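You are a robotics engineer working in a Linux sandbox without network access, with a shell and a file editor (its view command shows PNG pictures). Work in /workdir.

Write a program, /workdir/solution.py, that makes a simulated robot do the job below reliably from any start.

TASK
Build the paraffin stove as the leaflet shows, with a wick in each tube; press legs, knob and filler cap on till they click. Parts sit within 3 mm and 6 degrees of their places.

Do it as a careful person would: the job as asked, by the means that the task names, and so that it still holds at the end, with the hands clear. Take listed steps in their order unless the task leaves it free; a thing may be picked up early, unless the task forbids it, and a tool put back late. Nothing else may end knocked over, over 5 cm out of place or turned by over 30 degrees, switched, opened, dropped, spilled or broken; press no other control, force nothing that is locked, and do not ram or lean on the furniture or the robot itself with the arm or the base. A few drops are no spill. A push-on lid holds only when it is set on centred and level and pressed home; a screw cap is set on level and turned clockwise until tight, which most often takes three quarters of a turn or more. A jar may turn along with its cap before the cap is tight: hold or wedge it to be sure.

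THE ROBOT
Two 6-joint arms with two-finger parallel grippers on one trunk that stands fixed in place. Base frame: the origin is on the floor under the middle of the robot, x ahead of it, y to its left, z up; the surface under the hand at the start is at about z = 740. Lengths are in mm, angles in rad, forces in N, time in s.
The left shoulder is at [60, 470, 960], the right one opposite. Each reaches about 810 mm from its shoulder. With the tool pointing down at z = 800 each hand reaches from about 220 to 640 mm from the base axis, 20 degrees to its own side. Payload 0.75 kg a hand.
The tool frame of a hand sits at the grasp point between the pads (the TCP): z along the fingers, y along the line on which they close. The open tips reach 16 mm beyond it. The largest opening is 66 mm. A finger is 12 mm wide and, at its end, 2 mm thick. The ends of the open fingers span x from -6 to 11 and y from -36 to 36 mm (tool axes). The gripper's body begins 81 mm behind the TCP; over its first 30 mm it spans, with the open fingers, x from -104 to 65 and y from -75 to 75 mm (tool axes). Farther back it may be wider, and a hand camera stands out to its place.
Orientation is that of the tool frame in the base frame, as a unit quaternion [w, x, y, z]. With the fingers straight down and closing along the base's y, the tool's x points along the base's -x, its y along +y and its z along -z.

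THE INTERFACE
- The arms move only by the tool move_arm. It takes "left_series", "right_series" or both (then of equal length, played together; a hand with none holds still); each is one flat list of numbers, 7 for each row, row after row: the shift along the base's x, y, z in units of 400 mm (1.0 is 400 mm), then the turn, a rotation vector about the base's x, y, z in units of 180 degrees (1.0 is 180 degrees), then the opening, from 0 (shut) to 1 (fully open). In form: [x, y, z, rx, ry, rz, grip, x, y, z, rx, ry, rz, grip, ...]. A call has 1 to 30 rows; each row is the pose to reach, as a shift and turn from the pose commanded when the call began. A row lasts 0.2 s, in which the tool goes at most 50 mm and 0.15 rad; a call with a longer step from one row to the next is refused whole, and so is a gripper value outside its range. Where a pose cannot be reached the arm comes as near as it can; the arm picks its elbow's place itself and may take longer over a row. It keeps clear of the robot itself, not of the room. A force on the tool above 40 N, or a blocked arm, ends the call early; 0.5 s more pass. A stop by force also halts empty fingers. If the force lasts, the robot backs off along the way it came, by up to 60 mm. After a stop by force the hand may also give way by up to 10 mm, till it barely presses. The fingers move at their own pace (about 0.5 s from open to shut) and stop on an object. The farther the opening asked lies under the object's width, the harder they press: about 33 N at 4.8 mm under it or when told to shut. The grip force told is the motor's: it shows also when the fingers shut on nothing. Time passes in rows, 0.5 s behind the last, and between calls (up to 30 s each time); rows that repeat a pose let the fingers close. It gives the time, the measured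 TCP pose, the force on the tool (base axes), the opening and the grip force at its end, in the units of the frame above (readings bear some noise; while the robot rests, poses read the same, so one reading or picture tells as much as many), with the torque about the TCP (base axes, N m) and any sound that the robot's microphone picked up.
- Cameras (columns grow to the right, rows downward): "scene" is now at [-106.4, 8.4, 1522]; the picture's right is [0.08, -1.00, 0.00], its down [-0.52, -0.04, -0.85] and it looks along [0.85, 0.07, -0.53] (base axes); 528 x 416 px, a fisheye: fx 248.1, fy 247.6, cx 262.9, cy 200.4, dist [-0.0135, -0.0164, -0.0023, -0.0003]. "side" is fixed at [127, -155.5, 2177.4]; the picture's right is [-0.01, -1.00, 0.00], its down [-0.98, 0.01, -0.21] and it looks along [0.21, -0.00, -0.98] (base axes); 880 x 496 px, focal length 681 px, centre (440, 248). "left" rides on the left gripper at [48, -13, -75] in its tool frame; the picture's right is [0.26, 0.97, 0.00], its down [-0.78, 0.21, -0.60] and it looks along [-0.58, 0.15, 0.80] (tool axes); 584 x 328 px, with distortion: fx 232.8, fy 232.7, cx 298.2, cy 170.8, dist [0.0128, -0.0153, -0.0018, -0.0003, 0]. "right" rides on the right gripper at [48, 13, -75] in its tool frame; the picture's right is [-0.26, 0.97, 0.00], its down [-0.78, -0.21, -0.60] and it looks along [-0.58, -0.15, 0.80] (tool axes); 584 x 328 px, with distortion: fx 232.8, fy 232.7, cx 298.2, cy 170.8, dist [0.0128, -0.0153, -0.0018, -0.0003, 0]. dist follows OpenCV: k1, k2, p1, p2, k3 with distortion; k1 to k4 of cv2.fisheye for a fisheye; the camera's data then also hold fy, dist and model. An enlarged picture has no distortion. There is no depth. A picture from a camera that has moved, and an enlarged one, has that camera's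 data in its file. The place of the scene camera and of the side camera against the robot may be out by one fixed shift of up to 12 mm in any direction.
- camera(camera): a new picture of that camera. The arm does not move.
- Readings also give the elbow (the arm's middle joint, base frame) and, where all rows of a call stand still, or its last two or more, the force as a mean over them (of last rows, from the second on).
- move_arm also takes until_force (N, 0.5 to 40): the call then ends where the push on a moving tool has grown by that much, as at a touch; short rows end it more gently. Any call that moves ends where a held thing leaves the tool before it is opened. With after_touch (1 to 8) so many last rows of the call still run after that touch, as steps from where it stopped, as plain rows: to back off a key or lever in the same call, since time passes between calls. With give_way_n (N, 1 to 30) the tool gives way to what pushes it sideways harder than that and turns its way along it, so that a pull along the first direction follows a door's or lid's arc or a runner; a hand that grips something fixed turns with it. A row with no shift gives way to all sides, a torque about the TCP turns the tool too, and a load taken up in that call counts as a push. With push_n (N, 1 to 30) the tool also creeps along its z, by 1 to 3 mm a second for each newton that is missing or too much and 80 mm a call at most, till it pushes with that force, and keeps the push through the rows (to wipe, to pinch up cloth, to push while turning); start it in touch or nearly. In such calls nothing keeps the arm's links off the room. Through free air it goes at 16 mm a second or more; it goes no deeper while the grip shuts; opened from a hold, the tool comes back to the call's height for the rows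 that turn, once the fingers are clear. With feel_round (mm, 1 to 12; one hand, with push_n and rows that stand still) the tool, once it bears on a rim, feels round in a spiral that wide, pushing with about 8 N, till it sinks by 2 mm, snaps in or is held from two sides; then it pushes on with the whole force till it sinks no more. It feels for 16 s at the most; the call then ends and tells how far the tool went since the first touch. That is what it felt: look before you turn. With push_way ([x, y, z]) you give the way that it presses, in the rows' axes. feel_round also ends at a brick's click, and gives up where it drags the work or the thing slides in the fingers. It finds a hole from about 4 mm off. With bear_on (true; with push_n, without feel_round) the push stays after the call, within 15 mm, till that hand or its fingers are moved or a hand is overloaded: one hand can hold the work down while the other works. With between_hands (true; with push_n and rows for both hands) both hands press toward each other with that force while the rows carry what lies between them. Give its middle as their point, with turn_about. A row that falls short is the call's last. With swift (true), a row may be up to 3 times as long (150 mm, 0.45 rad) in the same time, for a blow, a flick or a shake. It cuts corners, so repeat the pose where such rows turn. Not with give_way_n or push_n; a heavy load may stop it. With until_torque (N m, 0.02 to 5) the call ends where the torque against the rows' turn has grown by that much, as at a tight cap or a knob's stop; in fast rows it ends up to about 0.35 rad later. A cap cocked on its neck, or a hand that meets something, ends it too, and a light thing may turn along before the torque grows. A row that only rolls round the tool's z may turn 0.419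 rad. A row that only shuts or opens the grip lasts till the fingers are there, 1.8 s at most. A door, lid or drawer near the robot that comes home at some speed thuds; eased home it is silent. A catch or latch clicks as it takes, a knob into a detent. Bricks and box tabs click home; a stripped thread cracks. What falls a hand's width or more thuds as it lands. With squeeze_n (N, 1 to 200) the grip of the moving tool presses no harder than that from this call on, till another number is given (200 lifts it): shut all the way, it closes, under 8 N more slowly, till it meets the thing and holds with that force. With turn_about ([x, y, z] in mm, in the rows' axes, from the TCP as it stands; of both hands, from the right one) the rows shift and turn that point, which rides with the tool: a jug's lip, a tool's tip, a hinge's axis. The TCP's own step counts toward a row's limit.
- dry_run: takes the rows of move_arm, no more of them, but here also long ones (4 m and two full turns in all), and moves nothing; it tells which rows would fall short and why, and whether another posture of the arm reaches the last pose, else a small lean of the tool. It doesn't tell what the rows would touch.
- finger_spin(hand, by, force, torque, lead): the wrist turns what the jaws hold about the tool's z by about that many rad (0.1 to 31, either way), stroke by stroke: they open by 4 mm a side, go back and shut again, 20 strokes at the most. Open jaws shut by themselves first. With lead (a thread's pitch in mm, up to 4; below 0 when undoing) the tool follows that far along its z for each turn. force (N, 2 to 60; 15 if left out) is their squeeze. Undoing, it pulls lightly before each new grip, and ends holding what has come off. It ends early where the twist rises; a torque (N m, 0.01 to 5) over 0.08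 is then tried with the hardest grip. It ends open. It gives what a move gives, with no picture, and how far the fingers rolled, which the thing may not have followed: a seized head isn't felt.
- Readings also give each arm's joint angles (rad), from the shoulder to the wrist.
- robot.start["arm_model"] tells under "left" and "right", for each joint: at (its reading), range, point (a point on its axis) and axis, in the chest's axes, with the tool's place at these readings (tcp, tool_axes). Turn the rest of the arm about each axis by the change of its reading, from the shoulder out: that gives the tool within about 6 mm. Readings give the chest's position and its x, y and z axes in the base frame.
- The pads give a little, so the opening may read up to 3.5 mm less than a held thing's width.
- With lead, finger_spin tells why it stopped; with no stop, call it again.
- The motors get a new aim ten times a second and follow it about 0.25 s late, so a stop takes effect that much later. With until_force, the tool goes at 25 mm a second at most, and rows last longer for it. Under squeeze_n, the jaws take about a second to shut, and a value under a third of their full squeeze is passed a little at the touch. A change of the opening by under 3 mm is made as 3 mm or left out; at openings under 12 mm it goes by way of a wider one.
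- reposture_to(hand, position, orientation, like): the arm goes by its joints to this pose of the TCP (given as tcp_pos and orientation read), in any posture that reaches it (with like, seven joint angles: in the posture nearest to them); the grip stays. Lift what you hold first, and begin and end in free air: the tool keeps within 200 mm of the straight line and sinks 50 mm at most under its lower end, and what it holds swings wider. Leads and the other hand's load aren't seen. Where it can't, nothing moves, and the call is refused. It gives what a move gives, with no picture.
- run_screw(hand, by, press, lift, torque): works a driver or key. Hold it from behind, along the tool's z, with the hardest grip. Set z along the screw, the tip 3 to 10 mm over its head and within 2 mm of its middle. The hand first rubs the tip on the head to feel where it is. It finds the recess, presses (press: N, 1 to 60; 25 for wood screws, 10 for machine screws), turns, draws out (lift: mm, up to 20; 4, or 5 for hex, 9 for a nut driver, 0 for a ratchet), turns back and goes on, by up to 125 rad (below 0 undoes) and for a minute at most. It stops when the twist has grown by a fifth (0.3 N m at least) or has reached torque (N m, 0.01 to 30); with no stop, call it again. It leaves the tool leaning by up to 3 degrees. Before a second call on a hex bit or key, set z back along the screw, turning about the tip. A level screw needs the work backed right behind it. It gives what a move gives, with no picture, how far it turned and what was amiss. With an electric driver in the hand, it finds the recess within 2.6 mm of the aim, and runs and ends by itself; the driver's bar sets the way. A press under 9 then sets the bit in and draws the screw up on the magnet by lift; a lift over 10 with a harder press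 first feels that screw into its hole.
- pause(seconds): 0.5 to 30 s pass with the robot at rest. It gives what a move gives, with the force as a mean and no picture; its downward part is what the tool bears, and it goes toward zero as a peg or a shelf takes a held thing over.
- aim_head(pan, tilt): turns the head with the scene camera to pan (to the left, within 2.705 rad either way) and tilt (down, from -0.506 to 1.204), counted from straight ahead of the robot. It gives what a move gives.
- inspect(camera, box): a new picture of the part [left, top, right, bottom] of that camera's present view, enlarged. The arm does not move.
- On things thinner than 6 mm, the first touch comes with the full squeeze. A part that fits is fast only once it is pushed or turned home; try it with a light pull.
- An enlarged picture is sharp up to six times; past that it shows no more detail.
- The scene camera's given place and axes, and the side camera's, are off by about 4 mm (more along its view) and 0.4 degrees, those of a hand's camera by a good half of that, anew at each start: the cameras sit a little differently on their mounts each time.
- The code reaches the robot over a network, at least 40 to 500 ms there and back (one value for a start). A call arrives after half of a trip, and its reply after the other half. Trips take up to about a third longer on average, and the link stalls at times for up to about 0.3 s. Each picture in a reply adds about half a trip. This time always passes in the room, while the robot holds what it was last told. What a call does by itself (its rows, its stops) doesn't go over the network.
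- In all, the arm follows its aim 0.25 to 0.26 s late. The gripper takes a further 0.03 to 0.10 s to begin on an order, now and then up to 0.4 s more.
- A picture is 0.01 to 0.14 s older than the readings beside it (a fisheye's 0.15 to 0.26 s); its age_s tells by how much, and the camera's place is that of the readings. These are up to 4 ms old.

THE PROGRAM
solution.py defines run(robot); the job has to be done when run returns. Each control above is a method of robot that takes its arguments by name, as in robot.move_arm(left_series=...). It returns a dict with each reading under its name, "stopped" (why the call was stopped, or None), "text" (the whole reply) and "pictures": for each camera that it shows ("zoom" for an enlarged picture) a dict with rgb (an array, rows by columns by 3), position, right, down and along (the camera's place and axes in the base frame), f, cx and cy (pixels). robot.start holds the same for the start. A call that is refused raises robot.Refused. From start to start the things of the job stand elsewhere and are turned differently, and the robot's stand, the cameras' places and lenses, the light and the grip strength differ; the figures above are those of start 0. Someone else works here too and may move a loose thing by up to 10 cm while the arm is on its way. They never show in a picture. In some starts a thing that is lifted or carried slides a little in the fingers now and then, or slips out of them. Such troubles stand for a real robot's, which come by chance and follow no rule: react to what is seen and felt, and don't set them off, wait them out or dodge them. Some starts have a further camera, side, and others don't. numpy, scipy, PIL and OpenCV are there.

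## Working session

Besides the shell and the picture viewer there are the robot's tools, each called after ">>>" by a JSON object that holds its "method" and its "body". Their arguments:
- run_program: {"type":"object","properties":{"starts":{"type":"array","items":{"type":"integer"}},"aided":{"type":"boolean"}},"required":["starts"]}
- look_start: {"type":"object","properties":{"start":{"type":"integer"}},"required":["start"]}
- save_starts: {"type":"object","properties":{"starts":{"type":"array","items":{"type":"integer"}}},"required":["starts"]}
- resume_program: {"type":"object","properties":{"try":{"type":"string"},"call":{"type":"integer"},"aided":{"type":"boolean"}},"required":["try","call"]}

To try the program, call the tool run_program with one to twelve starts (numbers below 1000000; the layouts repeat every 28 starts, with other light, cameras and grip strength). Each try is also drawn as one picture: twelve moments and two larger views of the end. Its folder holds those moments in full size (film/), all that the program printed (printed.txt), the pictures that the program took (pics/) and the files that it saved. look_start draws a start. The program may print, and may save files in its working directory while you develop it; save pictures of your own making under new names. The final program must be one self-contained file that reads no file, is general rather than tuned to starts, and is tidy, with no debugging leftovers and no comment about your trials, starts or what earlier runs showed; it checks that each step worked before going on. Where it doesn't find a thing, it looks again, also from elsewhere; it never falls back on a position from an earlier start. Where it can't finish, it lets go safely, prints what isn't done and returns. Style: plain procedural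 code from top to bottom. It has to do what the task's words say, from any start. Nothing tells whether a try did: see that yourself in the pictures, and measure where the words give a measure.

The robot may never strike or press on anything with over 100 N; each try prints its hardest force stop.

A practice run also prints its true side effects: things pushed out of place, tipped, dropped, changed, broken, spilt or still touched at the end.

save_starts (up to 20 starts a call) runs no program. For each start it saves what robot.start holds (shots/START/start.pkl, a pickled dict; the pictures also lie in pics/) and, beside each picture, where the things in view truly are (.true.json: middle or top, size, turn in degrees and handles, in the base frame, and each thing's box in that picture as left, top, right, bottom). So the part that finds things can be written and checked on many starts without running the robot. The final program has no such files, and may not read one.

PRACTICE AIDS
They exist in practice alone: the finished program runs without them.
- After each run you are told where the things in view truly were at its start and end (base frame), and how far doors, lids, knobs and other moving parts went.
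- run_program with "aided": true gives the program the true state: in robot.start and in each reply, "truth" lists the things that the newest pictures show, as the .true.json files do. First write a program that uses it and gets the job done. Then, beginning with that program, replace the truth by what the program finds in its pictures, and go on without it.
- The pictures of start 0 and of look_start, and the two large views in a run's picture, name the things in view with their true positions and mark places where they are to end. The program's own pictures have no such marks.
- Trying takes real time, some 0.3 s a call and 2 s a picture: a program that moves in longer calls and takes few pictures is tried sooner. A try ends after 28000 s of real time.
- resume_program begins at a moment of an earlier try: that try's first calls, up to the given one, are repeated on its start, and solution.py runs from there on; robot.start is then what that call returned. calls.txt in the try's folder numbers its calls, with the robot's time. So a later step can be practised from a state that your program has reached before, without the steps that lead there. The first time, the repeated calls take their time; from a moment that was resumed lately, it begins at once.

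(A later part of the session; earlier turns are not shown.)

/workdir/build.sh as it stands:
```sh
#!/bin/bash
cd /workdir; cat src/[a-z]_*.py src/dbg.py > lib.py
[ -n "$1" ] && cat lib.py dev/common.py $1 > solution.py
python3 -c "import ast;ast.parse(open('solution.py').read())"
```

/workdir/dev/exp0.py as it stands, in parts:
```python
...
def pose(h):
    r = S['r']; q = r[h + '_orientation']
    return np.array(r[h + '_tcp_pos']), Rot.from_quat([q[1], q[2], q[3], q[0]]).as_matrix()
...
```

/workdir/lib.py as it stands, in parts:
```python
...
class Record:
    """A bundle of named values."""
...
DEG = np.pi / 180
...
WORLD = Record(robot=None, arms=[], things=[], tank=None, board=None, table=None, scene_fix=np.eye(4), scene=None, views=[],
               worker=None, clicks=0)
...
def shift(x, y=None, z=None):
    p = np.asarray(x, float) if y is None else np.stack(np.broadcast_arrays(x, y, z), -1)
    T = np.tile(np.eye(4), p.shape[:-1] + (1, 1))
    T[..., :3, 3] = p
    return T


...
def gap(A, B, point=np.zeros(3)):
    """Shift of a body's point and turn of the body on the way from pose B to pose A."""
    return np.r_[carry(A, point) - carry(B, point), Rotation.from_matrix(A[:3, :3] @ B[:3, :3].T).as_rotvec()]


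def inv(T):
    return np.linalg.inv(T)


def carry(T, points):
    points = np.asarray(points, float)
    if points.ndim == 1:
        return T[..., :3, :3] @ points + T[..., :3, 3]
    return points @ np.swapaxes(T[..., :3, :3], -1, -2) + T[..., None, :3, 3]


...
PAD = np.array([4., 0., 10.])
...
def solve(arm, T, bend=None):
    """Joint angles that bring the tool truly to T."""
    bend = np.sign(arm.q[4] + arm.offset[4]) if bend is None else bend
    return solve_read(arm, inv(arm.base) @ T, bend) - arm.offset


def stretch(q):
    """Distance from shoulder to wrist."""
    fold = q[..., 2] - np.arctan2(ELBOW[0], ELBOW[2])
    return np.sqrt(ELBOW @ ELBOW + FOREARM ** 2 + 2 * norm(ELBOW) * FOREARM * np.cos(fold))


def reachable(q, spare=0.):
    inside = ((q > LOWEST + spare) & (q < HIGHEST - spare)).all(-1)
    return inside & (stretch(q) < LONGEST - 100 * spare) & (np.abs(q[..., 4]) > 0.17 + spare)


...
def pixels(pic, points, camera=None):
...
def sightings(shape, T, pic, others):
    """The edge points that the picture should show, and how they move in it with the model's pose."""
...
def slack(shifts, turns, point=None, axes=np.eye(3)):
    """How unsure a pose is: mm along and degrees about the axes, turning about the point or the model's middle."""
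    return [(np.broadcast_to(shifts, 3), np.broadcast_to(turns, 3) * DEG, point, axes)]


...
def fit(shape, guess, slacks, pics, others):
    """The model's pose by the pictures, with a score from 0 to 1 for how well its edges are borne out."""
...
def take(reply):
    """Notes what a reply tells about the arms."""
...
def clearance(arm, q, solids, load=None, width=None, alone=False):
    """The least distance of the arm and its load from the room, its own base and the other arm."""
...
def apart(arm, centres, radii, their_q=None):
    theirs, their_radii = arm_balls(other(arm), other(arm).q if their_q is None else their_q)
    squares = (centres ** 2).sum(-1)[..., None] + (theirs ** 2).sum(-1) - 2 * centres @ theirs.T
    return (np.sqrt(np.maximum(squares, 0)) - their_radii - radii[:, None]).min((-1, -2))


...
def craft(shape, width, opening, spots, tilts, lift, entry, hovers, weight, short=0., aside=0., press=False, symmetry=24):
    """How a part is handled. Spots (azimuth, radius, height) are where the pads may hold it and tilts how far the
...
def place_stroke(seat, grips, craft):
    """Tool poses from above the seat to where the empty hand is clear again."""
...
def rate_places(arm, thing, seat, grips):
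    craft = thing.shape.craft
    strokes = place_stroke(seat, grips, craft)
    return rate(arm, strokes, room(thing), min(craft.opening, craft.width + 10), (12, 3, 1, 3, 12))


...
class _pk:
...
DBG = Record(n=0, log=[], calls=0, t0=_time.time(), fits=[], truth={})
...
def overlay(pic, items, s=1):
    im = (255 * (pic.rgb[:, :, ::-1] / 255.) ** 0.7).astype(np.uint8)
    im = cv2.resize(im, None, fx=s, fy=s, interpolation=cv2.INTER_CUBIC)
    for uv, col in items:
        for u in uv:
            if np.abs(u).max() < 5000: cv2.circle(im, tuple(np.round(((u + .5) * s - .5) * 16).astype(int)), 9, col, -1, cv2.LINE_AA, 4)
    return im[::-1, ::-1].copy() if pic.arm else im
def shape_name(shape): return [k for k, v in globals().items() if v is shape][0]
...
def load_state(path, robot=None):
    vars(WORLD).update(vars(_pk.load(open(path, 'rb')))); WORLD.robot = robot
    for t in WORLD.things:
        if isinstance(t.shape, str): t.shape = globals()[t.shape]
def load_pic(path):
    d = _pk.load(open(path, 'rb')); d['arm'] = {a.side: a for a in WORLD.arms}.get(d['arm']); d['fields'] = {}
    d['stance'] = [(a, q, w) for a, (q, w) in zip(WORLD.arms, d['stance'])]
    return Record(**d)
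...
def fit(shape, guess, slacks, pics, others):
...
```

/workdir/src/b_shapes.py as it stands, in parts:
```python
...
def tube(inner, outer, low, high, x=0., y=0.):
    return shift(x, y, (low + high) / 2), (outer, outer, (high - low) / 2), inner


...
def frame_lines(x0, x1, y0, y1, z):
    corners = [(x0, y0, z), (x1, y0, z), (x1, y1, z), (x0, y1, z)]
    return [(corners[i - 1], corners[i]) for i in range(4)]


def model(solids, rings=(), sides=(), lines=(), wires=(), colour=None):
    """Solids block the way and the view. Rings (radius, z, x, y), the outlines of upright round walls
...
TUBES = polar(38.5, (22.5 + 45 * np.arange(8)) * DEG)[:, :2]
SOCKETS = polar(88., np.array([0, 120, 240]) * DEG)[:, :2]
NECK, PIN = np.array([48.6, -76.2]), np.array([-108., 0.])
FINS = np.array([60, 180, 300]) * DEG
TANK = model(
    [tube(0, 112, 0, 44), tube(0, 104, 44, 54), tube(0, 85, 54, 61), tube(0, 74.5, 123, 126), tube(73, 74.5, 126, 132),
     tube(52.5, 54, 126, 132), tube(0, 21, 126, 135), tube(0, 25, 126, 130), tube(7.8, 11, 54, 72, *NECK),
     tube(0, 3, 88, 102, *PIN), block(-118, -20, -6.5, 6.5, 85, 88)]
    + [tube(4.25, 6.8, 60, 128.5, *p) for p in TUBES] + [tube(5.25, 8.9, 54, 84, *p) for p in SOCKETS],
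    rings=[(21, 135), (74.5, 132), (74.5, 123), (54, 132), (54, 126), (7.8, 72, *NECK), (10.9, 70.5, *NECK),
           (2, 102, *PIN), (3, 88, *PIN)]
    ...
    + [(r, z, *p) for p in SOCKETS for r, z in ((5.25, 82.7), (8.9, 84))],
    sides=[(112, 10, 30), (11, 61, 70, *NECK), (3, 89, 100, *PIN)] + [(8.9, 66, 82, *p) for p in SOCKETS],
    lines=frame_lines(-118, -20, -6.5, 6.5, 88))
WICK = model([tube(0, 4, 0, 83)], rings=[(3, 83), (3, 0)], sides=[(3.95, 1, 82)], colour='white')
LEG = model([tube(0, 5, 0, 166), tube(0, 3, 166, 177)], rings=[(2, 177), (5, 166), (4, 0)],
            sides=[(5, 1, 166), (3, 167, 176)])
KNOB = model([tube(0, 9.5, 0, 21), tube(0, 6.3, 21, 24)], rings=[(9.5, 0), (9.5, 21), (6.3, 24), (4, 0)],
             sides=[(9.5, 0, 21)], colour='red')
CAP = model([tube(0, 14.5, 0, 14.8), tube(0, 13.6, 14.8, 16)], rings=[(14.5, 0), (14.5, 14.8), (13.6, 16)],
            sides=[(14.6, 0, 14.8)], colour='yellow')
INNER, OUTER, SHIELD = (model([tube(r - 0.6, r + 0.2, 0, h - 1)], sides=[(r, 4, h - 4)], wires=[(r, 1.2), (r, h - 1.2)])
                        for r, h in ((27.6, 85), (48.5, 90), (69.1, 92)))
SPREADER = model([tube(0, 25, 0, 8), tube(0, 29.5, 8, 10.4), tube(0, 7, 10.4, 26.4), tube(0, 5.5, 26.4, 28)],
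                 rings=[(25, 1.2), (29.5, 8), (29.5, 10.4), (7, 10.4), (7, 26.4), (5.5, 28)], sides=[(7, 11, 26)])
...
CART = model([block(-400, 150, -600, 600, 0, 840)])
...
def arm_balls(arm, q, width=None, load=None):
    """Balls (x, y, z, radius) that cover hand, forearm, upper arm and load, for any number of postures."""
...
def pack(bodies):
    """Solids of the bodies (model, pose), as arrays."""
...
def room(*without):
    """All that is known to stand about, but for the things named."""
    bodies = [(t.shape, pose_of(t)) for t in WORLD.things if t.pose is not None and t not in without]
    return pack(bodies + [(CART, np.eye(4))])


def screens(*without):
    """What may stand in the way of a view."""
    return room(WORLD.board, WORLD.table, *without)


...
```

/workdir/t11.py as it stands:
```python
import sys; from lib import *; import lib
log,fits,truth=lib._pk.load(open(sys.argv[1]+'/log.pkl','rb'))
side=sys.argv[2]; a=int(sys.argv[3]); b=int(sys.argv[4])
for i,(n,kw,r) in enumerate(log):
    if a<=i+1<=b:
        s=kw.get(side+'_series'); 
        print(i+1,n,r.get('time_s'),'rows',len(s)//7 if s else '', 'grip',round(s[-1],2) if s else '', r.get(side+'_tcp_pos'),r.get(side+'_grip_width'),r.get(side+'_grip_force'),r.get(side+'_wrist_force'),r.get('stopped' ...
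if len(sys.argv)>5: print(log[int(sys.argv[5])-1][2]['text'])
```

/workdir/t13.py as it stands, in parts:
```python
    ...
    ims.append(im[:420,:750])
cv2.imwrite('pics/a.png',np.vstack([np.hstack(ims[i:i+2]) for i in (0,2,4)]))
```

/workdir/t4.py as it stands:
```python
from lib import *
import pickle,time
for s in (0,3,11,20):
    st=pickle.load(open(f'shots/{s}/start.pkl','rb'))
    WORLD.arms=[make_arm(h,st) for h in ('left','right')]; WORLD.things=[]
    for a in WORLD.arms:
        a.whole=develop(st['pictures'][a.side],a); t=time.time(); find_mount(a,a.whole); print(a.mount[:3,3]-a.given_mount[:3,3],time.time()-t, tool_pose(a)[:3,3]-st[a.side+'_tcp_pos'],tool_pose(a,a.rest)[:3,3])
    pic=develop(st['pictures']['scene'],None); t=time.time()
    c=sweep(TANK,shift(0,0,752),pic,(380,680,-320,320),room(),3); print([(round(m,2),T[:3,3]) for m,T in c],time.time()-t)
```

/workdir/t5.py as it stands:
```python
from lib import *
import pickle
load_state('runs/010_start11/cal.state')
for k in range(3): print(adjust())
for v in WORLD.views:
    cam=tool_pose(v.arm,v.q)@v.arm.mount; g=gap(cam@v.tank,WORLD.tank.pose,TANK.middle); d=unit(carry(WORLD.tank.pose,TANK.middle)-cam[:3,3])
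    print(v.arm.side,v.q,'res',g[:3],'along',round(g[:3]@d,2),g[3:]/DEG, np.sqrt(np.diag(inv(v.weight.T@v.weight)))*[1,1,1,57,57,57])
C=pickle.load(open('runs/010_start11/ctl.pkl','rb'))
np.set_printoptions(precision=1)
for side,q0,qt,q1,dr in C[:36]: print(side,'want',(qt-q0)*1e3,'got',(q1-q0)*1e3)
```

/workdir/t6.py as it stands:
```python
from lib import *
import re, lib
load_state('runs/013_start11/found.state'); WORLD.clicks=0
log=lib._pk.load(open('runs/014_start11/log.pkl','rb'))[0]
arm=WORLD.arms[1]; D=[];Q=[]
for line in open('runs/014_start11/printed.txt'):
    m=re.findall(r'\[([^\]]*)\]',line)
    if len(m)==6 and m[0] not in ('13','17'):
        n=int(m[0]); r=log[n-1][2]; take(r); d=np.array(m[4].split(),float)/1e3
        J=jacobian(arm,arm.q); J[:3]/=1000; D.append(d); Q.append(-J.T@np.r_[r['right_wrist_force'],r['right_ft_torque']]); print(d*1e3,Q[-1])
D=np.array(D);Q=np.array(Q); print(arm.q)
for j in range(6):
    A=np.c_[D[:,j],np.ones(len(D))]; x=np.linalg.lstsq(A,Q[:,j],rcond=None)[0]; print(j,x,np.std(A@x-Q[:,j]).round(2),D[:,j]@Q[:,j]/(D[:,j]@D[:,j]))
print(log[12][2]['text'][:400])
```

>>> {"method": "resume_program", "body": {"try": "runs/013_start11", "call": 123}}

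```text
start 11: the program ran to its end; ended at 250 s after 41 calls; force stops 1, the hardest at 40 N; side effects: st filler is still touched; picture: runs/017_start11/film.png
truly, at the start (base frame, mm): stove tank middle [480.0, -20.0, 819.0], turned -90.0 degrees; glass fibre wick middle [318.0, 315.0, 793.0], turned -90.0 degrees; glass fibre wick middle [318.0, 279.0, 793.0], turned -90.0 degrees; glass fibre wick middle [318.0, 243.0, 793.0], turned -90.0 degrees; glass fibre wick middle [318.0, 207.0, 793.0], turned -90.0 degrees; glass fibre wick middle [363.0, 315.0, 793.0], turned -90.0 degrees; glass fibre wick middle [363.0, 279.0, 793.0], turned -90.0 degrees; glass fibre wick middle [363.0, 243.0, 793.0], turned -90.0 degrees; glass fibre wick middle [363.0, 207.0, 793.0], turned -90.0 degrees; inner sleeve middle [413.0, -195.0, 794.0], turned -90.0 degrees; outer sleeve middle [323.0, -374.0, 797.0], turned -140.0 degrees; wind shield middle [582.0, -323.0, 798.0], turned -105.0 degrees; flame spreader middle [310.0, -219.0, 766.0], turned -168.0 degrees; pot stand middle [508.0, 235.0, 775.0], turned -90.0 degrees; stove leg middle [318.0, 155.0, 840.0], turned -90.0 degrees; stove leg middle [318.0, 115.0, 840.0], turned -90.0 degrees
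truly, at the end (base frame, mm): stove tank middle [480.0, -20.0, 819.0], turned -90.0 degrees; glass fibre wick middle [318.0, 315.0, 793.0], turned -90.0 degrees; glass fibre wick middle [318.0, 279.0, 793.0], turned -90.0 degrees; glass fibre wick middle [318.0, 243.0, 793.0], turned -90.0 degrees; glass fibre wick middle [318.0, 207.0, 793.0], turned -90.0 degrees; glass fibre wick middle [363.0, 315.0, 793.0], turned -90.0 degrees; glass fibre wick middle [363.0, 279.0, 793.0], turned -90.0 degrees; glass fibre wick middle [363.0, 243.0, 793.0], turned -90.0 degrees; glass fibre wick middle [363.0, 207.0, 793.0], turned -90.0 degrees; inner sleeve middle [413.0, -195.0, 794.0], turned -90.0 degrees; outer sleeve middle [323.0, -374.0, 797.0], turned -140.0 degrees; wind shield middle [582.0, -323.0, 798.0], turned -105.0 degrees; flame spreader middle [310.0, -219.0, 766.0], turned -168.0 degrees; pot stand middle [508.0, 235.0, 775.0], turned -90.0 degrees; stove leg middle [318.0, 155.0, 840.0], turned -90.0 degrees; stove leg middle [318.0, 115.0, 840.0], turned -90.0 degrees
9 n 81 [-2.15 -0.34  1.65] [-0.75  1.86  0.05]
[8]   fit2 CAP [6, 8] sc 0.77 n 165 [ 0.4  -0.13  1.02] [-1.57 -2.49  0.02]
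[12] pick_up True filler cap right width 27.6 [4.6, 5.7, -0.7]
[22]   fit3 TANK [22] sc 0.64 n 141 [ 1.27 -1.54  0.1 ] [-0.1  -0.79 -1.45]
[28]   fit4 TANK [28] sc 0.61 n 247 [ 0.56  0.15 -0.16] [ 0.03 -0.13 -0.18]
[28]   fit5 CAP [22, 28] sc 0.50 n 107 [-2.48 -0.19  0.38] [ 0.67  0.66 -0.  ]
[28]   fit6 CAP [22, 28] sc 0.51 n 113 [-4.07  0.55  0.25] [ 4.84 -0.37 -0.25]
[28] measure [-3.24  0.92 22.21] [-0.49 -4.58]
[31]   fit7 TANK [31] sc 0.59 n 248 [ 0.66  0.14 -0.22] [-0.02 -0.14 -0.22]
[35]   fit8 TANK [35] sc 0.61 n 147 [-0.65 -0.08  0.18] [ 0.21 -0.06  0.25]
[35]   fit9 CAP [31, 35] sc 0.73 n 109 [ 3.37 -1.58 -0.28] [-3.84  0.58 -0.07]
[35] measure [ 3.25 -2.06 22.23] [0.56 3.71]
[40]   fit10 TANK [40] sc 0.60 n 148 [-0.41 -0.06  0.46] [ 0.21 -0.06  0.24]
[41] STOPPED reposture_to stopped (left hand): the force on the tool passed its limit at 40 N (the readings are from after the stop); th
Traceback (most recent call last):
  File "solution.py", line 1535, in guarded
    try: job(Spy(robot))
         ~~~^^^^^^^^^^^^
  File "solution.py", line 1572, in job
    do(named('filler cap')[0], tank, shift(*NECK, 59))
    ~~^^^^^^^^^^^^^^^^^^^^^^^^^^^^^^^^^^^^^^^^^^^^^^^^
  File "solution.py", line 1565, in do
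    put_in(t, base, seat, plan)
    ~~~~~~^^^^^^^^^^^^^^^^^^^^^
  File "solution.py", line 1438, in put_in
    align(thing, base, seat, hover, plan.place)
    ~~~~~^^^^^^^^^^^^^^^^^^^^^^^^^^^^^^^^^^^^^^
  File "solution.py", line 1380, in align
    measure(thing, base, seat, postures)
    ~~~~~~~^^^^^^^^^^^^^^^^^^^^^^^^^^^^^
  File "solution.py", line 1549, in g
    r = f(*a, **k); say(name, *show(r, *a, **k)); return r
  File "solution.py", line 1342, in measure
    if watch_from(other(arm), thing, seat, postures, [camera_pose(p)[:3, 3] for p in pics]):
       ~~~~~~~~~~^^^^^^^^^^^^^^^^^^^^^^^^^^^^^^^^^^^^^^^^^^^^^^^^^^^^^^^^^^^^^^^^^^^^^^^^^^
  File "solution.py", line 1311, in watch_from
    travel(arm, best)
    ~~~~~~^^^^^^^^^^^
  File "solution.py", line 803, in travel
    hop(arm, q)
    ~~~^^^^^^^^
  File "solution.py", line 816, in hop
    raise Trouble(f"the {arm.side} arm was held up: {reply['stopped']}")
<run_path>.Trouble: the left arm was held up: stopped (left hand): the force on the tool passed its limit at 40 N (the readings are from after the stop); the commanded pose is now the measured one

[41] real time 64.91
```

```bash
cd /workdir; head -3 runs/017_start11/printed.txt; python3 t11.py runs/017_start11 left 20 41; cat > fv.py <<'E'
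# fv.py rundir ncols scale fitnumbers... : overlays of logged fits
import sys,pickle; from lib import *; import lib
d=sys.argv[1]; nc=int(sys.argv[2]); sc=float(sys.argv[3])
log,fits,truth=lib._pk.load(open(d+'/log.pkl','rb')); ims=[]
for n in map(int,sys.argv[4:]):
    f=[f for f in fits if f['n']==n][0]
    for pid,uv in zip(f['pics'],f['uv']):
        p=Record(**lib._pk.load(open(f'{d}/p{pid}.pic','rb')))
        im=overlay(p,[(uv,(0,255,0) if f['shape']!='TANK' else (0,0,255))],sc)
        cv2.putText(im,f"{n} {f['shape']} p{pid} {p.arm} {f['score']:.2f}",(5,15),0,0.5,(0,255,255),1); ims.append(im)
H=min(i.shape[0] for i in ims); W=max(i.shape[1] for i in ims)
ims=[i[(i.shape[0]-H)//2:][:H] for i in ims]
ims=[cv2.copyMakeBorder(i,0,H-i.shape[0],0,W-i.shape[1],0) for i in ims]
while len(ims)%nc: ims.append(ims[0]*0)
cv2.imwrite('pics/a.png',np.vstack([np.hstack(ims[i:i+nc]) for i in range(0,len(ims),nc)]))
E
python3 fv.py runs/017_start11 2 1.1 6 9 3 10
```

```text
[0] plan_transfer filler cap right -15.6 t20u [ 0.  0. 11.]
[6]   fit1 CAP [6] sc 0.79 n 81 [-2.15 -0.34  1.65] [-0.75  1.86  0.05]
[8]   fit2 CAP [6, 8] sc 0.77 n 165 [ 0.4  -0.13  1.02] [-1.57 -2.49  0.02]
20 reposture_to 223.4 rows  grip  [370.2, -119.3, 870.3] 66.1 0.0 [-4.3, 15.6, 2.6] None
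21 move_arm 224.5 rows 2 grip 1.0 [370.2, -119.2, 869.8] 66.1 0.0 [1.6, -12.1, -2.1] None
22 inspect None rows  grip  None None None None None
23 reposture_to 226.3 rows  grip  [371.7, -124.4, 931.8] 66.1 0.0 [1.1, -2.5, -5.0] None
24 reposture_to 228.2 rows  grip  [356.4, -100.8, 928.7] 66.1 0.1 [4.7, -14.2, -4.7] None
25 reposture_to 230.1 rows  grip  [338.7, -75.4, 936.5] 66.1 0.1 [1.9, -5.0, -6.8] None
26 reposture_to 231.2 rows  grip  [337.4, -71.2, 881.7] 66.1 0.0 [-0.5, 1.2, 3.8] None
27 move_arm 232.3 rows 2 grip 1.0 [337.1, -71.0, 881.0] 66.1 0.1 [0.6, -6.5, -1.0] None
28 inspect None rows  grip  None None None None None
29 move_arm 234.5 rows  grip  [337.1, -71.0, 881.0] 66.1 0.2 [0.0, -5.9, -1.1] None
30 move_arm 235.8 rows  grip  [337.1, -71.0, 881.0] 66.1 0.1 [0.3, -6.0, -1.0] None
31 inspect None rows  grip  None None None None None
32 reposture_to 238.5 rows  grip  [355.5, -97.7, 882.6] 66.1 0.1 [0.8, -5.9, -5.7] None
33 reposture_to 240.4 rows  grip  [373.0, -125.3, 904.4] 66.1 0.1 [-1.8, 2.2, -6.4] None
34 move_arm 241.5 rows 2 grip 1.0 [372.9, -126.3, 905.2] 66.1 0.0 [3.1, -11.2, -0.5] None
35 inspect None rows  grip  None None None None None
36 move_arm 243.4 rows  grip  [372.9, -126.1, 904.9] 66.1 0.1 [3.9, -14.1, -0.7] None
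37 move_arm 244.9 rows  grip  [372.8, -125.9, 904.7] 66.1 0.0 [3.4, -12.3, -0.3] None
38 move_arm 246.3 rows  grip  [372.9, -125.5, 904.6] 66.1 0.1 [2.7, -10.6, 0.0] None
39 move_arm 247.7 rows  grip  [372.9, -125.4, 904.5] 66.1 0.1 [2.4, -9.6, -1.0] None
40 inspect None rows  grip  None None None None None
41 reposture_to 250.1 rows  grip  [349.3, -125.1, 999.0] 66.1 0.0 [8.5, -35.9, -11.0] stopped (left hand): the force on the tool passed its limit at 40 N (the readings are from after the stop); the commanded pose is now the measured one
```

View /workdir/pics/a.png

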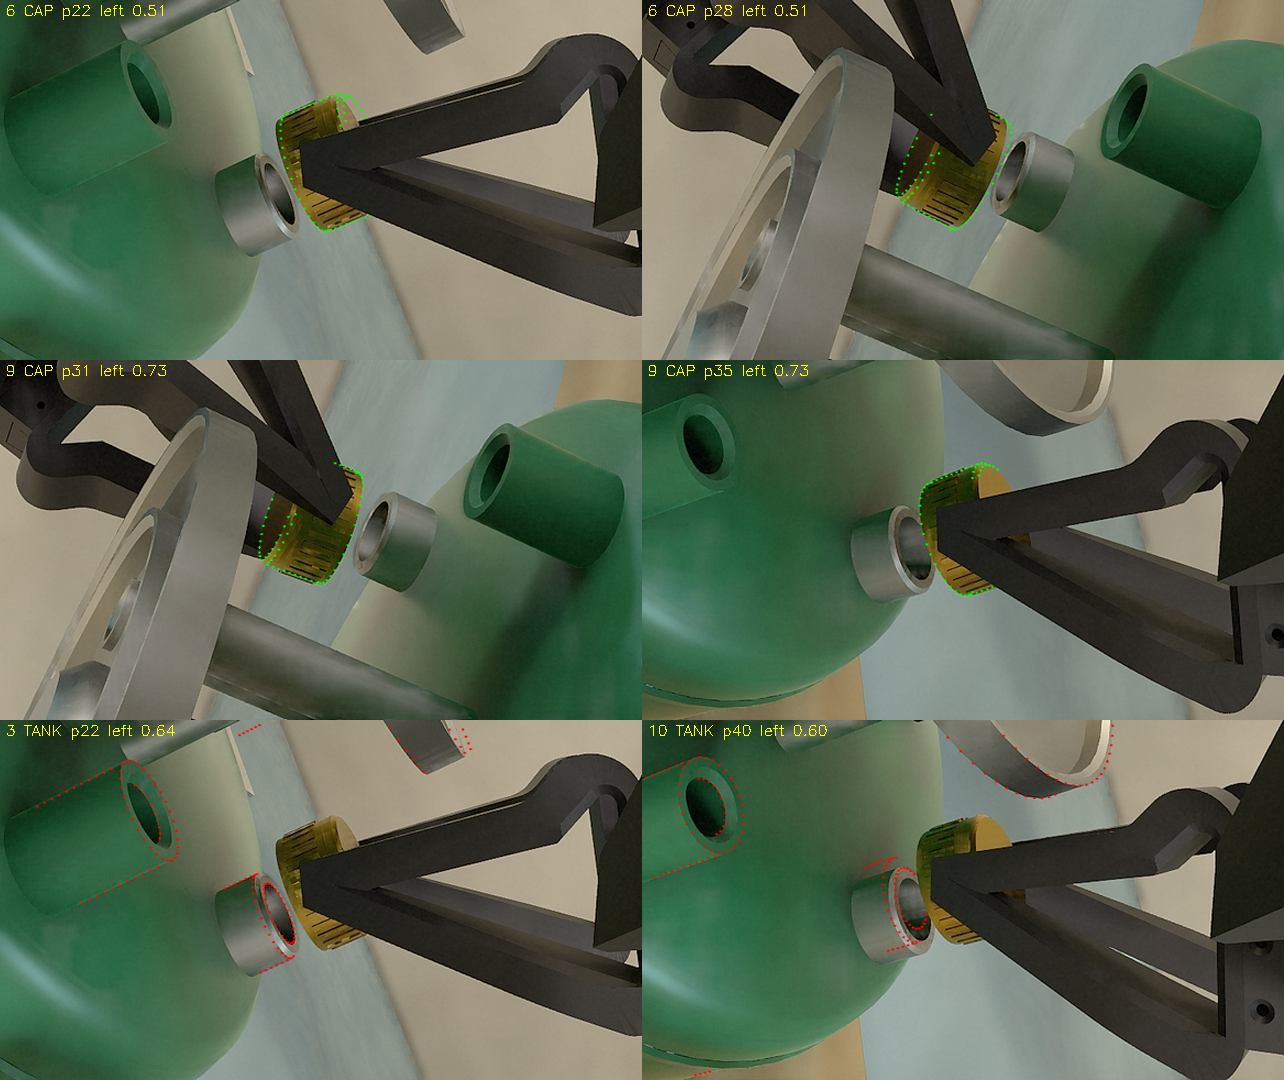

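```bash
cd /workdir; cat > t14.py <<'E'
import sys; from lib import *; import lib
DBG.quiet=True
load_state('runs/013_start11/found.state'); L,R=WORLD.arms
log,fits,truth=lib._pk.load(open('runs/017_start11/log.pkl','rb'))
for i in (19,27,38,40):
    take(log[i][2]); print(i+1,'stretch',stretch(L.q),L.q,clearance(L,L.q,room(),alone=True),apart(L,*arm_balls(L,L.q)))
T0=model(TANK.solids,[r for r in TANK.rings if abs(r[2]-NECK[0])>.1],[s for s in TANK.sides if abs(s[3]-NECK[0])>.1],TANK.lines)
pics=[load_pic(f'runs/017_start11/p{n}.pic') for n in (22,28,31,35,40)]
tank=WORLD.tank
for p in pics:
    p.fix=np.eye(4); p.doubt=0
    s=fit(T0,tank.pose,slack(1.2,.35),[p],screens(tank)); print(s.score,s.count,gap(s.pose,tank.pose,TANK.middle)*[1,1,1,57,57,57]); p.fix=tank.pose@inv(s.pose); p.doubt=.1
for ri,zi,ro,zo in ((7.8,72,10.9,70.5),(7.5,72,11,71),(8,72,11,70.5)):
    N=model([tube(7.8,11,54,72)],rings=[(ri,zi),(ro,zo)],sides=[(11,61,70)])
    s=fit(N,tank.pose@shift(*NECK,0),slack(3,.01),pics,pack([(CART,np.eye(4))])); print(s.score,(inv(tank.pose)@s.pose)[:3,3])
ims=[overlay(p,[(q.uv+q.A@s.x,(0,0,255))],1.0) for p,q in zip(pics,s.seen)]
cv2.imwrite('pics/a.png',np.vstack([np.hstack(ims[:2]),np.hstack(ims[2:4])]))
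E
./build.sh; python3 t14.py; grep -n "NECK" t8.py t6.py t5.py t4.py 2>/dev/null | head
```

```text
20 stretch 573.0674119413706 [-1.34  1.05  0.86  1.24  1.07 -2.77] 43.68412393188476 71.50529954977523Traceback (most recent call last):
  File "/workdir/t14.py", line 6, in <module>
    take(log[i][2]); print(i+1,'stretch',stretch(L.q),L.q,clearance(L,L.q,room(),alone=True),apart(L,*arm_balls(L,L.q)))
    ~~~~^^^^^^^^^^^
  File "/workdir/lib.py", line 609, in take
    q = np.array(reply[arm.side + '_joint angles'])[JOINTS] * arm.signs
                 ~~~~~^^^^^^^^^^^^^^^^^^^^^^^^^^^^
KeyError: 'left_joint angles'
```

```bash
cd /workdir; sed -i 's/for i in (19,27,38,40)/for i in (19,26,38,40)/' t14.py; python3 t14.py
```

```text
20 stretch 573.0674119413706 [-1.34  1.05  0.86  1.24  1.07 -2.77] 43.68412393188476 71.50529954977523
27 stretch 575.0430859028293 [-1.4   1.04  0.84  1.14  1.41 -0.3 ] 42.139976440429685 116.18662496712899
39 stretch 585.1421732825136 [-1.31  1.02  0.72  0.99  1.1  -2.74] 64.37431329345704 54.9244277282697
41 stretch 581.5368380309787 [-1.34  0.84  0.76  0.96  1.13 -2.86] 75.95294189453125 84.52373750253258
0.7956774131415502 74 [-0.22 -0.26 -0.56 -0.05 -0.14 -0.01]
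0.7870264611067742 187 [ 0.2   0.32 -0.14  0.02 -0.12  0.01]
0.7657151054324286 188 [ 0.07  0.44 -0.18  0.01 -0.11  0.14]
0.8056404072315121 94 [-0.72 -0.06  0.21  0.23 -0.01  0.24]
0.8176531791686371 95 [-0.51 -0.04  0.52  0.25 -0.02  0.27]
0.7065887126957728 [ 45.96 -79.95   2.15]
0.7084888727514107 [ 45.83 -79.97   2.08]
0.688026409658858 [ 46.08 -79.95   2.12]
```

```bash
cd /workdir; python3 - <<'E'
s=open('src/b_shapes.py').read()
s=s.replace("np.array([48.6, -76.2])","np.array([46., -79.7])").replace("tube(7.8, 11, 54, 72, *NECK)","tube(7.8, 11, 54, 74, *NECK)").replace("(7.8, 72, *NECK), (10.9, 70.5, *NECK)","(7.7, 74, *NECK), (10.9, 72.8, *NECK)").replace("(11, 61, 70, *NECK)","(11, 62, 72, *NECK)")
open('src/b_shapes.py','w').write(s)
E
./build.sh; cat > t15.py <<'E'
import sys,glob; from lib import *; import lib
DBG.quiet=True
load_state('runs/013_start11/found.state'); L,R=WORLD.arms
log,fits,truth=lib._pk.load(open('runs/013_start11/log.pkl','rb'))
ids=[f['pics'][0] for f in fits if f['shape']=='TANK' and f['score']>.5]
pics=[load_pic(f'runs/013_start11/p{n}.pic') for n in ids]; pics=[p for p in pics if p.arm]
tank=WORLD.tank
for p in pics:
    p.fix=np.eye(4); p.doubt=0
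    s=fit(TANK,tank.pose,slack(1.2,.35),[p],screens(tank)); print(round(s.score,2),end=' '); p.fix=tank.pose@inv(s.pose); p.doubt=.1
print()
def sub(name,at,**k):
    N=model([tube(0,.1,0,.1)],**k); N.middle=np.array([0,0,80.])
    s=fit(N,tank.pose@shift(*at,0),slack(1.5,.01),pics,screens()); print(name,round(s.score,2),s.count,(inv(tank.pose)@s.pose)[:3,3]-[*at,0]); return s
sub('neck',NECK,rings=[(7.7,74),(10.9,72.8)],sides=[(11,62,72)])
s=sub('pin',PIN,rings=[(2,102),(3,88)],sides=[(3,89,100)])
sub('pintop',PIN,rings=[(2,102)])
sub('lever',(0,0),lines=frame_lines(-118,-20,-6.5,6.5,88))
for p in SOCKETS: sub('socket',p,rings=[(5.25,82.7),(8.9,84)],sides=[(8.9,66,82)])
for p in TUBES[::2]: sub('tube',p,rings=[(4.25,126.8),(6.8,128.5)])
best=sorted(zip(pics,s.seen),key=lambda a:-a[1].scale*(len(a[1].uv)>8))[:4]; ims=[]
for p,q in best:
    c=pixels(p,carry(tank.pose,[*PIN,92])).astype(int); k=6
    im=overlay(Record(rgb=p.rgb,arm=None),[(sightings(TANK,tank.pose,p,screens(tank)).uv,(0,0,255))],k)
    im=cv2.copyMakeBorder(im,300,300,300,300,0); ims.append(im[c[1]*k+100:c[1]*k+500,c[0]*k+100:c[0]*k+500])
cv2.imwrite('pics/a.png',np.hstack([i for i in ims if i.shape[:2]==(400,400)]))
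E
python3 t15.py
```

```text
0.8 0.81 0.76 0.73 0.73 0.83 0.82 0.78 0.78 0.72 0.69 0.72 0.74 0.68 0.71 0.74 0.7 0.7 
neck 0.83 213 [-0.01 -0.04  0.07]
pin 0.55 91 [0.05 0.1  0.11]
pintop 0.0 0 [ 0. -0.  0.]
lever 0.78 477 [-1.26 -0.01 -0.29]
socket 0.82 129 [ 0.11 -0.14 -0.22]
socket 0.72 403 [0.03 0.   0.03]
socket 0.72 402 [ 0.   -0.06 -0.04]
tube 0.58 289 [-0.16  0.23  0.12]
tube 0.64 320 [ 0.11  0.33 -0.39]
tube 0.62 330 [-0.26 -0.14 -0.55]
tube 0.64 306 [-0.14 -0.18 -0.1 ]
```

View /workdir/pics/a.png

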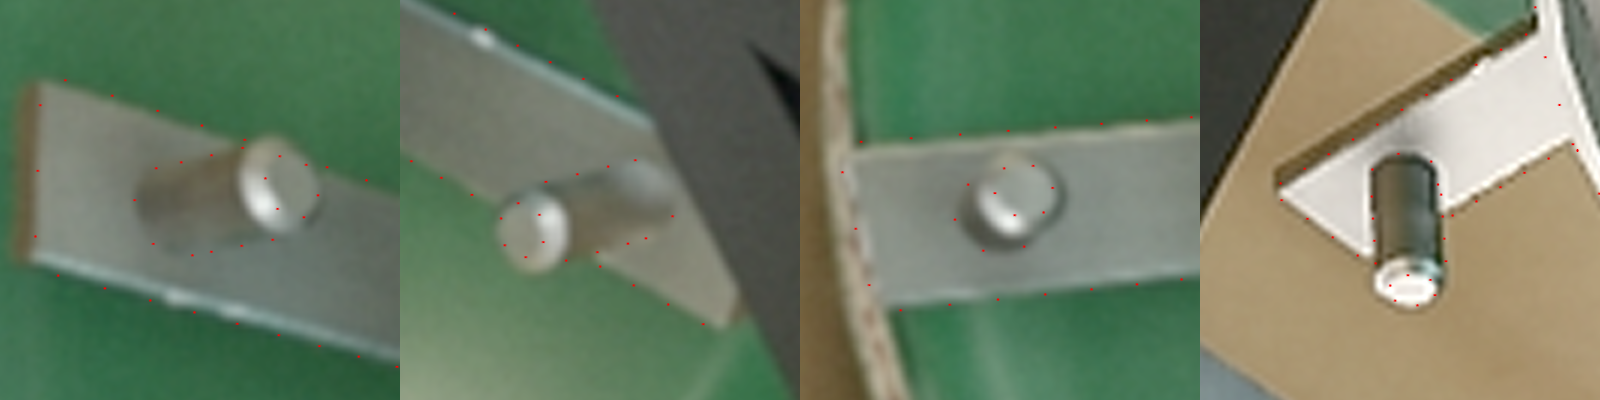

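```bash
cd /workdir; sed -i 's/block(-118, -20, -6.5, 6.5, 85, 88)/block(-119, -20, -6.5, 6.5, 85, 88)/; s/frame_lines(-118, -20, -6.5, 6.5, 88)/frame_lines(-119, -20, -6.5, 6.5, 87.8)/' src/b_shapes.py; ./build.sh; cat > t16.py <<'E'
from lib import *
import sys,time,json,pickle,glob
DBG.quiet=True
load_state('runs/013_start11/found.state')
for a in WORLD.arms: a.q=a.rest
for t in WORLD.things: t.failures=[]
def named(n): return [t for t in WORLD.things if t.name == n]
P0=[t.pose for t in WORLD.things]
def layout(s):
    d={}
    for f in glob.glob(f'shots/{s}/pics/*.true.json'):
        for t in json.load(open(f))['things']: d[t['name']]=np.array(t['centre'][:2])
    return d
def setup(s):
    d=layout(s); xy=d['stove tank']
    for t,p in zip(WORLD.things,P0):
        t.pose=shift(xy[0]-480,xy[1]+20,0)@p
        if t.name in d and t.shape in (INNER,OUTER,SHIELD,SPREADER): t.pose=shift(*(d[t.name]+[-4,3]),751)
    return xy
def best(t,seat):
    o=[]
    for arm in WORLD.arms:
        q,m=rate_places(arm,t,seat,t.shape.craft.grips); o.append(m.max())
    return '/'.join('--' if v==-np.inf else f'{v:.0f}' for v in o)
if __name__=='__main__':
  for s in sorted(range(28),key=lambda s:tuple(layout(s)['stove tank'][::-1])):
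    xy=setup(s); T=WORLD.tank.pose; out=[]
    out.append('knob '+best(named('knob')[0],T@shift(*PIN,88))); out.append('cap '+best(named('filler cap')[0],T@shift(*NECK,61)))
    out.append('wick '+' '.join(best(named('wick')[0],T@shift(*TUBES[i],60)) for i in (0,7)))
    for n in ('inner sleeve','outer sleeve','wind shield'): out.append(n[:2]+' '+best(named(n)[0],T@shift(0,0,126))); named(n)[0].pose=T@shift(0,0,126)
    out.append('sp '+best(named('flame spreader')[0],T@shift(0,0,203)))
    out.append('leg '+' '.join(best(named('leg')[0],T@shift(*p,56)) for p in SOCKETS))
    for t,p in zip(named('leg'),SOCKETS): t.pose=T@shift(*p,56)
    out.append('st '+best(named('pot stand')[0],T@shift(0,0,222)))
    print(s,xy.astype(int),' | '.join(out))
E
python3 t16.py
```

```text
0 [ 482 -171] knob --/0 | cap --/-1 | wick -10/0 --/0 | in -3/0 | ou --/0 | wi --/-1 | sp --/0 | leg --/-0 0/0 --/0 | st --/-2
3 [ 483 -113] knob -2/0 | cap --/-1 | wick -2/0 --/0 | in 0/0 | ou --/-0 | wi --/-1 | sp -2/0 | leg --/-2 0/-1 --/0 | st -6/-2
2 [ 482 -109] knob -1/0 | cap --/-1 | wick -2/0 --/0 | in 0/0 | ou --/-0 | wi --/-1 | sp -1/0 | leg --/-2 0/-1 --/0 | st -5/-2
22 [490 -99] knob -0/0 | cap --/-1 | wick -2/0 --/0 | in 0/0 | ou --/-0 | wi --/-1 | sp -1/0 | leg --/-2 0/-1 --/0 | st -5/-3
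17 [485 -71] knob 0/0 | cap --/-1 | wick -1/0 -3/0 | in 0/0 | ou --/-0 | wi -3/-1 | sp -0/0 | leg --/-4 0/-1 --/0 | st -4/-3
25 [494 -71] knob 0/0 | cap --/-1 | wick -1/0 -4/0 | in 0/0 | ou --/-0 | wi -4/-1 | sp 0/0 | leg --/-4 0/-1 --/0 | st -4/-3
7 [480 -70] knob 0/0 | cap --/-1 | wick -1/0 -3/0 | in 0/0 | ou --/-0 | wi -2/-1 | sp -0/0 | leg --/-4 0/-1 --/0 | st -4/-3
10 [492 -64] knob 0/0 | cap --/-1 | wick -1/0 -3/0 | in 0/0 | ou --/-0 | wi -3/-1 | sp 0/0 | leg --/-4 0/-1 -5/0 | st -4/-3
12 [485 -63] knob 0/0 | cap --/-1 | wick -1/0 -2/0 | in 0/0 | ou --/-0 | wi -2/-1 | sp 0/0 | leg --/-4 0/-1 -5/0 | st -4/-3
4 [486 -56] knob 0/0 | cap --/-1 | wick -1/0 -2/0 | in 0/0 | ou --/-0 | wi -2/-1 | sp 0/0 | leg --/-4 0/-1 -4/0 | st -4/-3
6 [490 -55] knob 0/0 | cap --/-1 | wick -1/0 -2/0 | in 0/0 | ou --/-0 | wi -2/-1 | sp 0/0 | leg --/-5 0/-1 -4/0 | st -4/-4
16 [522 -55] knob 0/0 | cap --/-3 | wick -2/0 -4/-0 | in 0/0 | ou --/-0 | wi -4/-1 | sp -0/0 | leg --/-6 0/-1 -6/0 | st -4/-4
9 [488 -34] knob 0/0 | cap --/-2 | wick -1/0 -1/-0 | in 0/0 | ou --/-0 | wi -1/-1 | sp 0/0 | leg --/-5 0/-1 -2/0 | st -4/-4
13 [534 -22] knob 0/0 | cap --/-3 | wick -1/-1 -3/-1 | in 0/0 | ou --/-3 | wi -2/-1 | sp 0/0 | leg --/-- 0/-2 -2/0 | st -4/-4
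11 [480 -20] knob 0/0 | cap --/-2 | wick -1/0 -1/-0 | in 0/0 | ou -2/-0 | wi -1/-1 | sp 0/0 | leg -9/-5 0/-1 -1/0 | st -4/-4
15 [530 -20] knob 0/0 | cap --/-3 | wick -1/-1 -2/-1 | in 0/0 | ou --/-3 | wi -2/-1 | sp 0/0 | leg --/-- 0/-2 -2/0 | st -4/-4
20 [530 -20] knob 0/0 | cap --/-3 | wick -1/-1 -2/-1 | in 0/0 | ou --/-3 | wi -2/-1 | sp 0/0 | leg --/-- 0/-2 -2/0 | st -4/-4
26 [530 -20] knob 0/0 | cap --/-3 | wick -1/-1 -2/-1 | in 0/0 | ou --/-3 | wi -2/-1 | sp 0/0 | leg --/-- 0/-2 -2/0 | st -4/-4
24 [528  -2] knob 0/0 | cap --/-4 | wick -1/-1 -1/-1 | in 0/0 | ou --/-- | wi -1/-1 | sp 0/0 | leg --/-- 0/-2 -2/0 | st -4/-4
1 [532   6] knob 0/0 | cap --/-3 | wick -1/-1 -1/-1 | in 0/0 | ou --/-- | wi -1/-1 | sp 0/0 | leg --/-- 0/-2 -1/0 | st -4/-4
23 [480  28] knob 0/0 | cap --/-3 | wick 0/-1 0/-1 | in 0/0 | ou -0/-3 | wi -1/-1 | sp 0/0 | leg -5/-- 0/-2 -1/0 | st -4/-4
8 [490  28] knob 0/0 | cap --/-4 | wick -0/-1 0/-1 | in 0/0 | ou -0/-- | wi -1/-1 | sp 0/0 | leg -5/-- 0/-2 -1/0 | st -4/-4
21 [489  35] knob 0/0 | cap --/-3 | wick 0/-1 0/-1 | in 0/0 | ou -0/-- | wi -1/-1 | sp 0/0 | leg -5/-- 0/-2 -1/0 | st -4/-4
14 [529  42] knob 0/0 | cap --/-3 | wick -0/-3 0/-2 | in 0/0 | ou -1/-- | wi -1/-4 | sp 0/-0 | leg -7/-- 0/-5 -1/0 | st -4/-4
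18 [542  42] knob 0/0 | cap --/-4 | wick -1/-4 -0/-2 | in 0/0 | ou -2/-- | wi -1/-- | sp 0/-1 | leg --/-- 0/-- -1/0 | st -4/-4
27 [486  44] knob 0/0 | cap --/-4 | wick 0/-2 0/-1 | in 0/0 | ou -0/-- | wi -1/-1 | sp 0/0 | leg -5/-- 0/-3 -1/0 | st -4/-4
19 [480  45] knob 0/0 | cap --/-3 | wick 0/-1 0/-1 | in 0/0 | ou -0/-- | wi -1/-1 | sp 0/0 | leg -4/-- 0/-3 -1/0 | st -3/-4
5 [484  55] knob 0/0 | cap --/-4 | wick 0/-2 0/-1 | in 0/0 | ou -0/-- | wi -1/-2 | sp 0/0 | leg -4/-- 0/-4 -1/0 | st -3/-4
```

```bash
cd /workdir; cat > t17.py <<'E'
from t16 import *
def lab(g): return f'{np.arccos(-g[2,2])/DEG:.0f}{"u" if g[2,0]>0 else "d"}h{carry(g,PAD)[2]:.0f}'
def why(t,seat,opening):
    c=t.shape.craft
    for arm in WORLD.arms:
        S=place_stroke(seat,c.grips,c); q=np.stack([solve(arm,S,b) for b in (1,-1)],-3)
        ok=reachable(q,.04).all(-1); out=[]
        for g in range(len(c.grips)):
            if ok[g].any():
                cl=clearance(arm,q[g][ok[g]],room(t),width=opening,alone=True); i=(cl-[12,3,1,3,12]).min(1).argmax()
                out.append(lab(c.grips[g])+':'+','.join(f'{v:.0f}' for v in cl[i])+f' s{stretch(q[g][ok[g]][i]).max():.0f}')
        print(t.name,arm.side,out[:26])
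if __name__=='__main__':
  for sh in (OUTER,SHIELD,INNER,CAP,KNOB,WICK,SPREADER): print(shape_name(sh),[lab(g) for g in sh.craft.grips])
  craft(LEG, 10, 24, [(0, 0, 173.5),(0,0,164)], (60, 30, 40, 50, 70, 80, 90), 70, 28, [38], 1., press=True)
  for s in (1,18):
    setup(s); T=WORLD.tank.pose
    named('inner sleeve')[0].pose=T@shift(0,0,126)
    why(named('outer sleeve')[0],T@shift(0,0,126),12)
    for n in ('inner sleeve','outer sleeve','wind shield'): named(n)[0].pose=T@shift(0,0,126)
    named('flame spreader')[0].pose=T@shift(0,0,203)
    why(named('leg')[0],T@shift(*SOCKETS[0],56),16)
E
python3 t17.py
```

```text
OUTER ['0dh79', '0uh79', '15dh79', '15uh79', '15uh79', '15dh79', '28dh79', '28uh79', '28uh79', '28dh79', '40dh79', '40dh79']
SHIELD ['0dh81', '0uh81', '15dh81', '15uh81', '15uh81', '15dh81', '28dh81', '28uh81', '28uh81', '28dh81', '40dh81', '40uh81', '40uh81', '40dh81', '50dh81', '50dh81']
INNER ['50dh66', '50uh66', '20dh66', '20uh66', '30dh66', '30uh66', '40dh66', '40uh66', '60dh66', '60uh66', '70dh66', '70uh66', '80dh66', '80uh66']
CAP ['20dh11', '20uh11', '0dh11', '0uh11', '10dh11', '10uh11', '30dh11', '30uh11', '40dh11', '40uh11', '50dh11', '50uh11', '60dh11', '60uh11', '70dh11', '70uh11']
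KNOB ['45dh14', '45uh14', '0dh14', '0uh14', '15dh14', '15uh14', '30dh14', '30uh14', '55dh14', '55uh14', '65dh14', '65uh14', '75dh14', '75uh14', '85dh14', '85uh14', '95dh14', '95uh14']
WICK ['60dh73', '60uh73', '20dh73', '20uh73', '30dh73', '30uh73', '40dh73', '40uh73', '50dh73', '50uh73', '70dh73', '70uh73', '80dh73', '80uh73']
SPREADER ['30dh21', '30uh21', '0dh21', '0uh21', '15dh21', '15uh21', '40dh21', '40uh21', '50dh21', '50uh21', '60dh21', '60uh21', '70dh21', '70uh21']
outer sleeve left []
outer sleeve right []
leg left ['60dh174:63,43,6,14,32 s579', '60uh174:47,27,7,15,33 s571', '70dh174:48,28,6,12,23 s566', '70uh174:42,34,4,9,23 s561', '80dh174:23,23,-4,6,18 s580', '80uh174:24,24,-7,2,18 s578', '90dh174:24,19,-8,-2,12 s571', '90uh174:24,17,-8,-2,11 s570', '60dh164:44,35,-1,6,22 s586', '60uh164:39,22,-2,6,23 s568', '70dh164:42,20,-3,2,14 s563', '70uh164:38,32,-4,-0,13 s559', '80dh164:23,22,-9,-2,12 s578', '80uh164:24,19,-9,-2,12 s576', '90dh164:23,11,-8,-2,10 s570', '90uh164:24,8,-8,-2,10 s568']
leg right ['60dh174:65,41,4,13,32 s587', '60uh174:39,15,-4,12,30 s584', '70dh174:48,26,0,12,23 s575', '70uh174:42,34,4,9,23 s571', '80dh174:32,9,-2,-3,12 s557', '80uh174:24,24,-7,2,18 s586', '90dh174:24,14,-8,-2,12 s579', '90uh174:24,17,-8,-2,11 s578', '60dh164:51,32,-1,5,22 s587', '60uh164:29,6,-6,5,23 s581', '70dh164:40,17,-3,2,14 s572', '70uh164:38,32,-4,-0,13 s568', '80dh164:23,20,-9,-2,12 s586', '80uh164:24,19,-9,-2,12 s584', '90dh164:20,11,-8,-2,10 s578', '90uh164:24,8,-8,-2,10 s577']
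outer sleeve left ['40dh79:76,39,8,15,39 s576', '40dh79:76,39,8,15,39 s582']
outer sleeve right []
leg left ['60dh174:47,42,8,15,32 s580', '60uh174:47,27,7,15,33 s558', '50uh174:64,45,9,18,40 s588', '70dh174:48,28,6,12,23 s556', '70uh174:23,12,5,11,21 s534', '80dh174:23,23,-4,6,18 s574', '80uh174:24,24,-7,2,18 s571', '90dh174:24,19,-8,-2,12 s565', '90uh174:24,17,-8,-2,11 s563', '60dh164:44,35,-1,6,22 s577', '60uh164:39,22,-2,6,23 s555', '50uh164:60,36,1,8,31 s584', '70dh164:22,22,-2,4,17 s586', '70uh164:38,32,-4,-0,13 s550', '80dh164:23,22,-9,-2,12 s572', '80uh164:24,19,-9,-2,12 s569', '90dh164:23,11,-8,-2,10 s563', '90uh164:24,8,-8,-2,10 s562']
leg right ['80dh174:32,9,-2,-3,12 s585', '80uh174:26,26,-9,-6,7 s583', '90dh174:15,-6,-6,-6,-2 s575', '90uh174:14,11,-8,-8,-5 s574', '80dh164:23,2,-4,-8,3 s584', '80uh164:26,20,-10,-8,-0 s581', '90dh164:6,-6,-9,-9,-5 s574', '90uh164:14,2,-9,-9,-5 s573']
```

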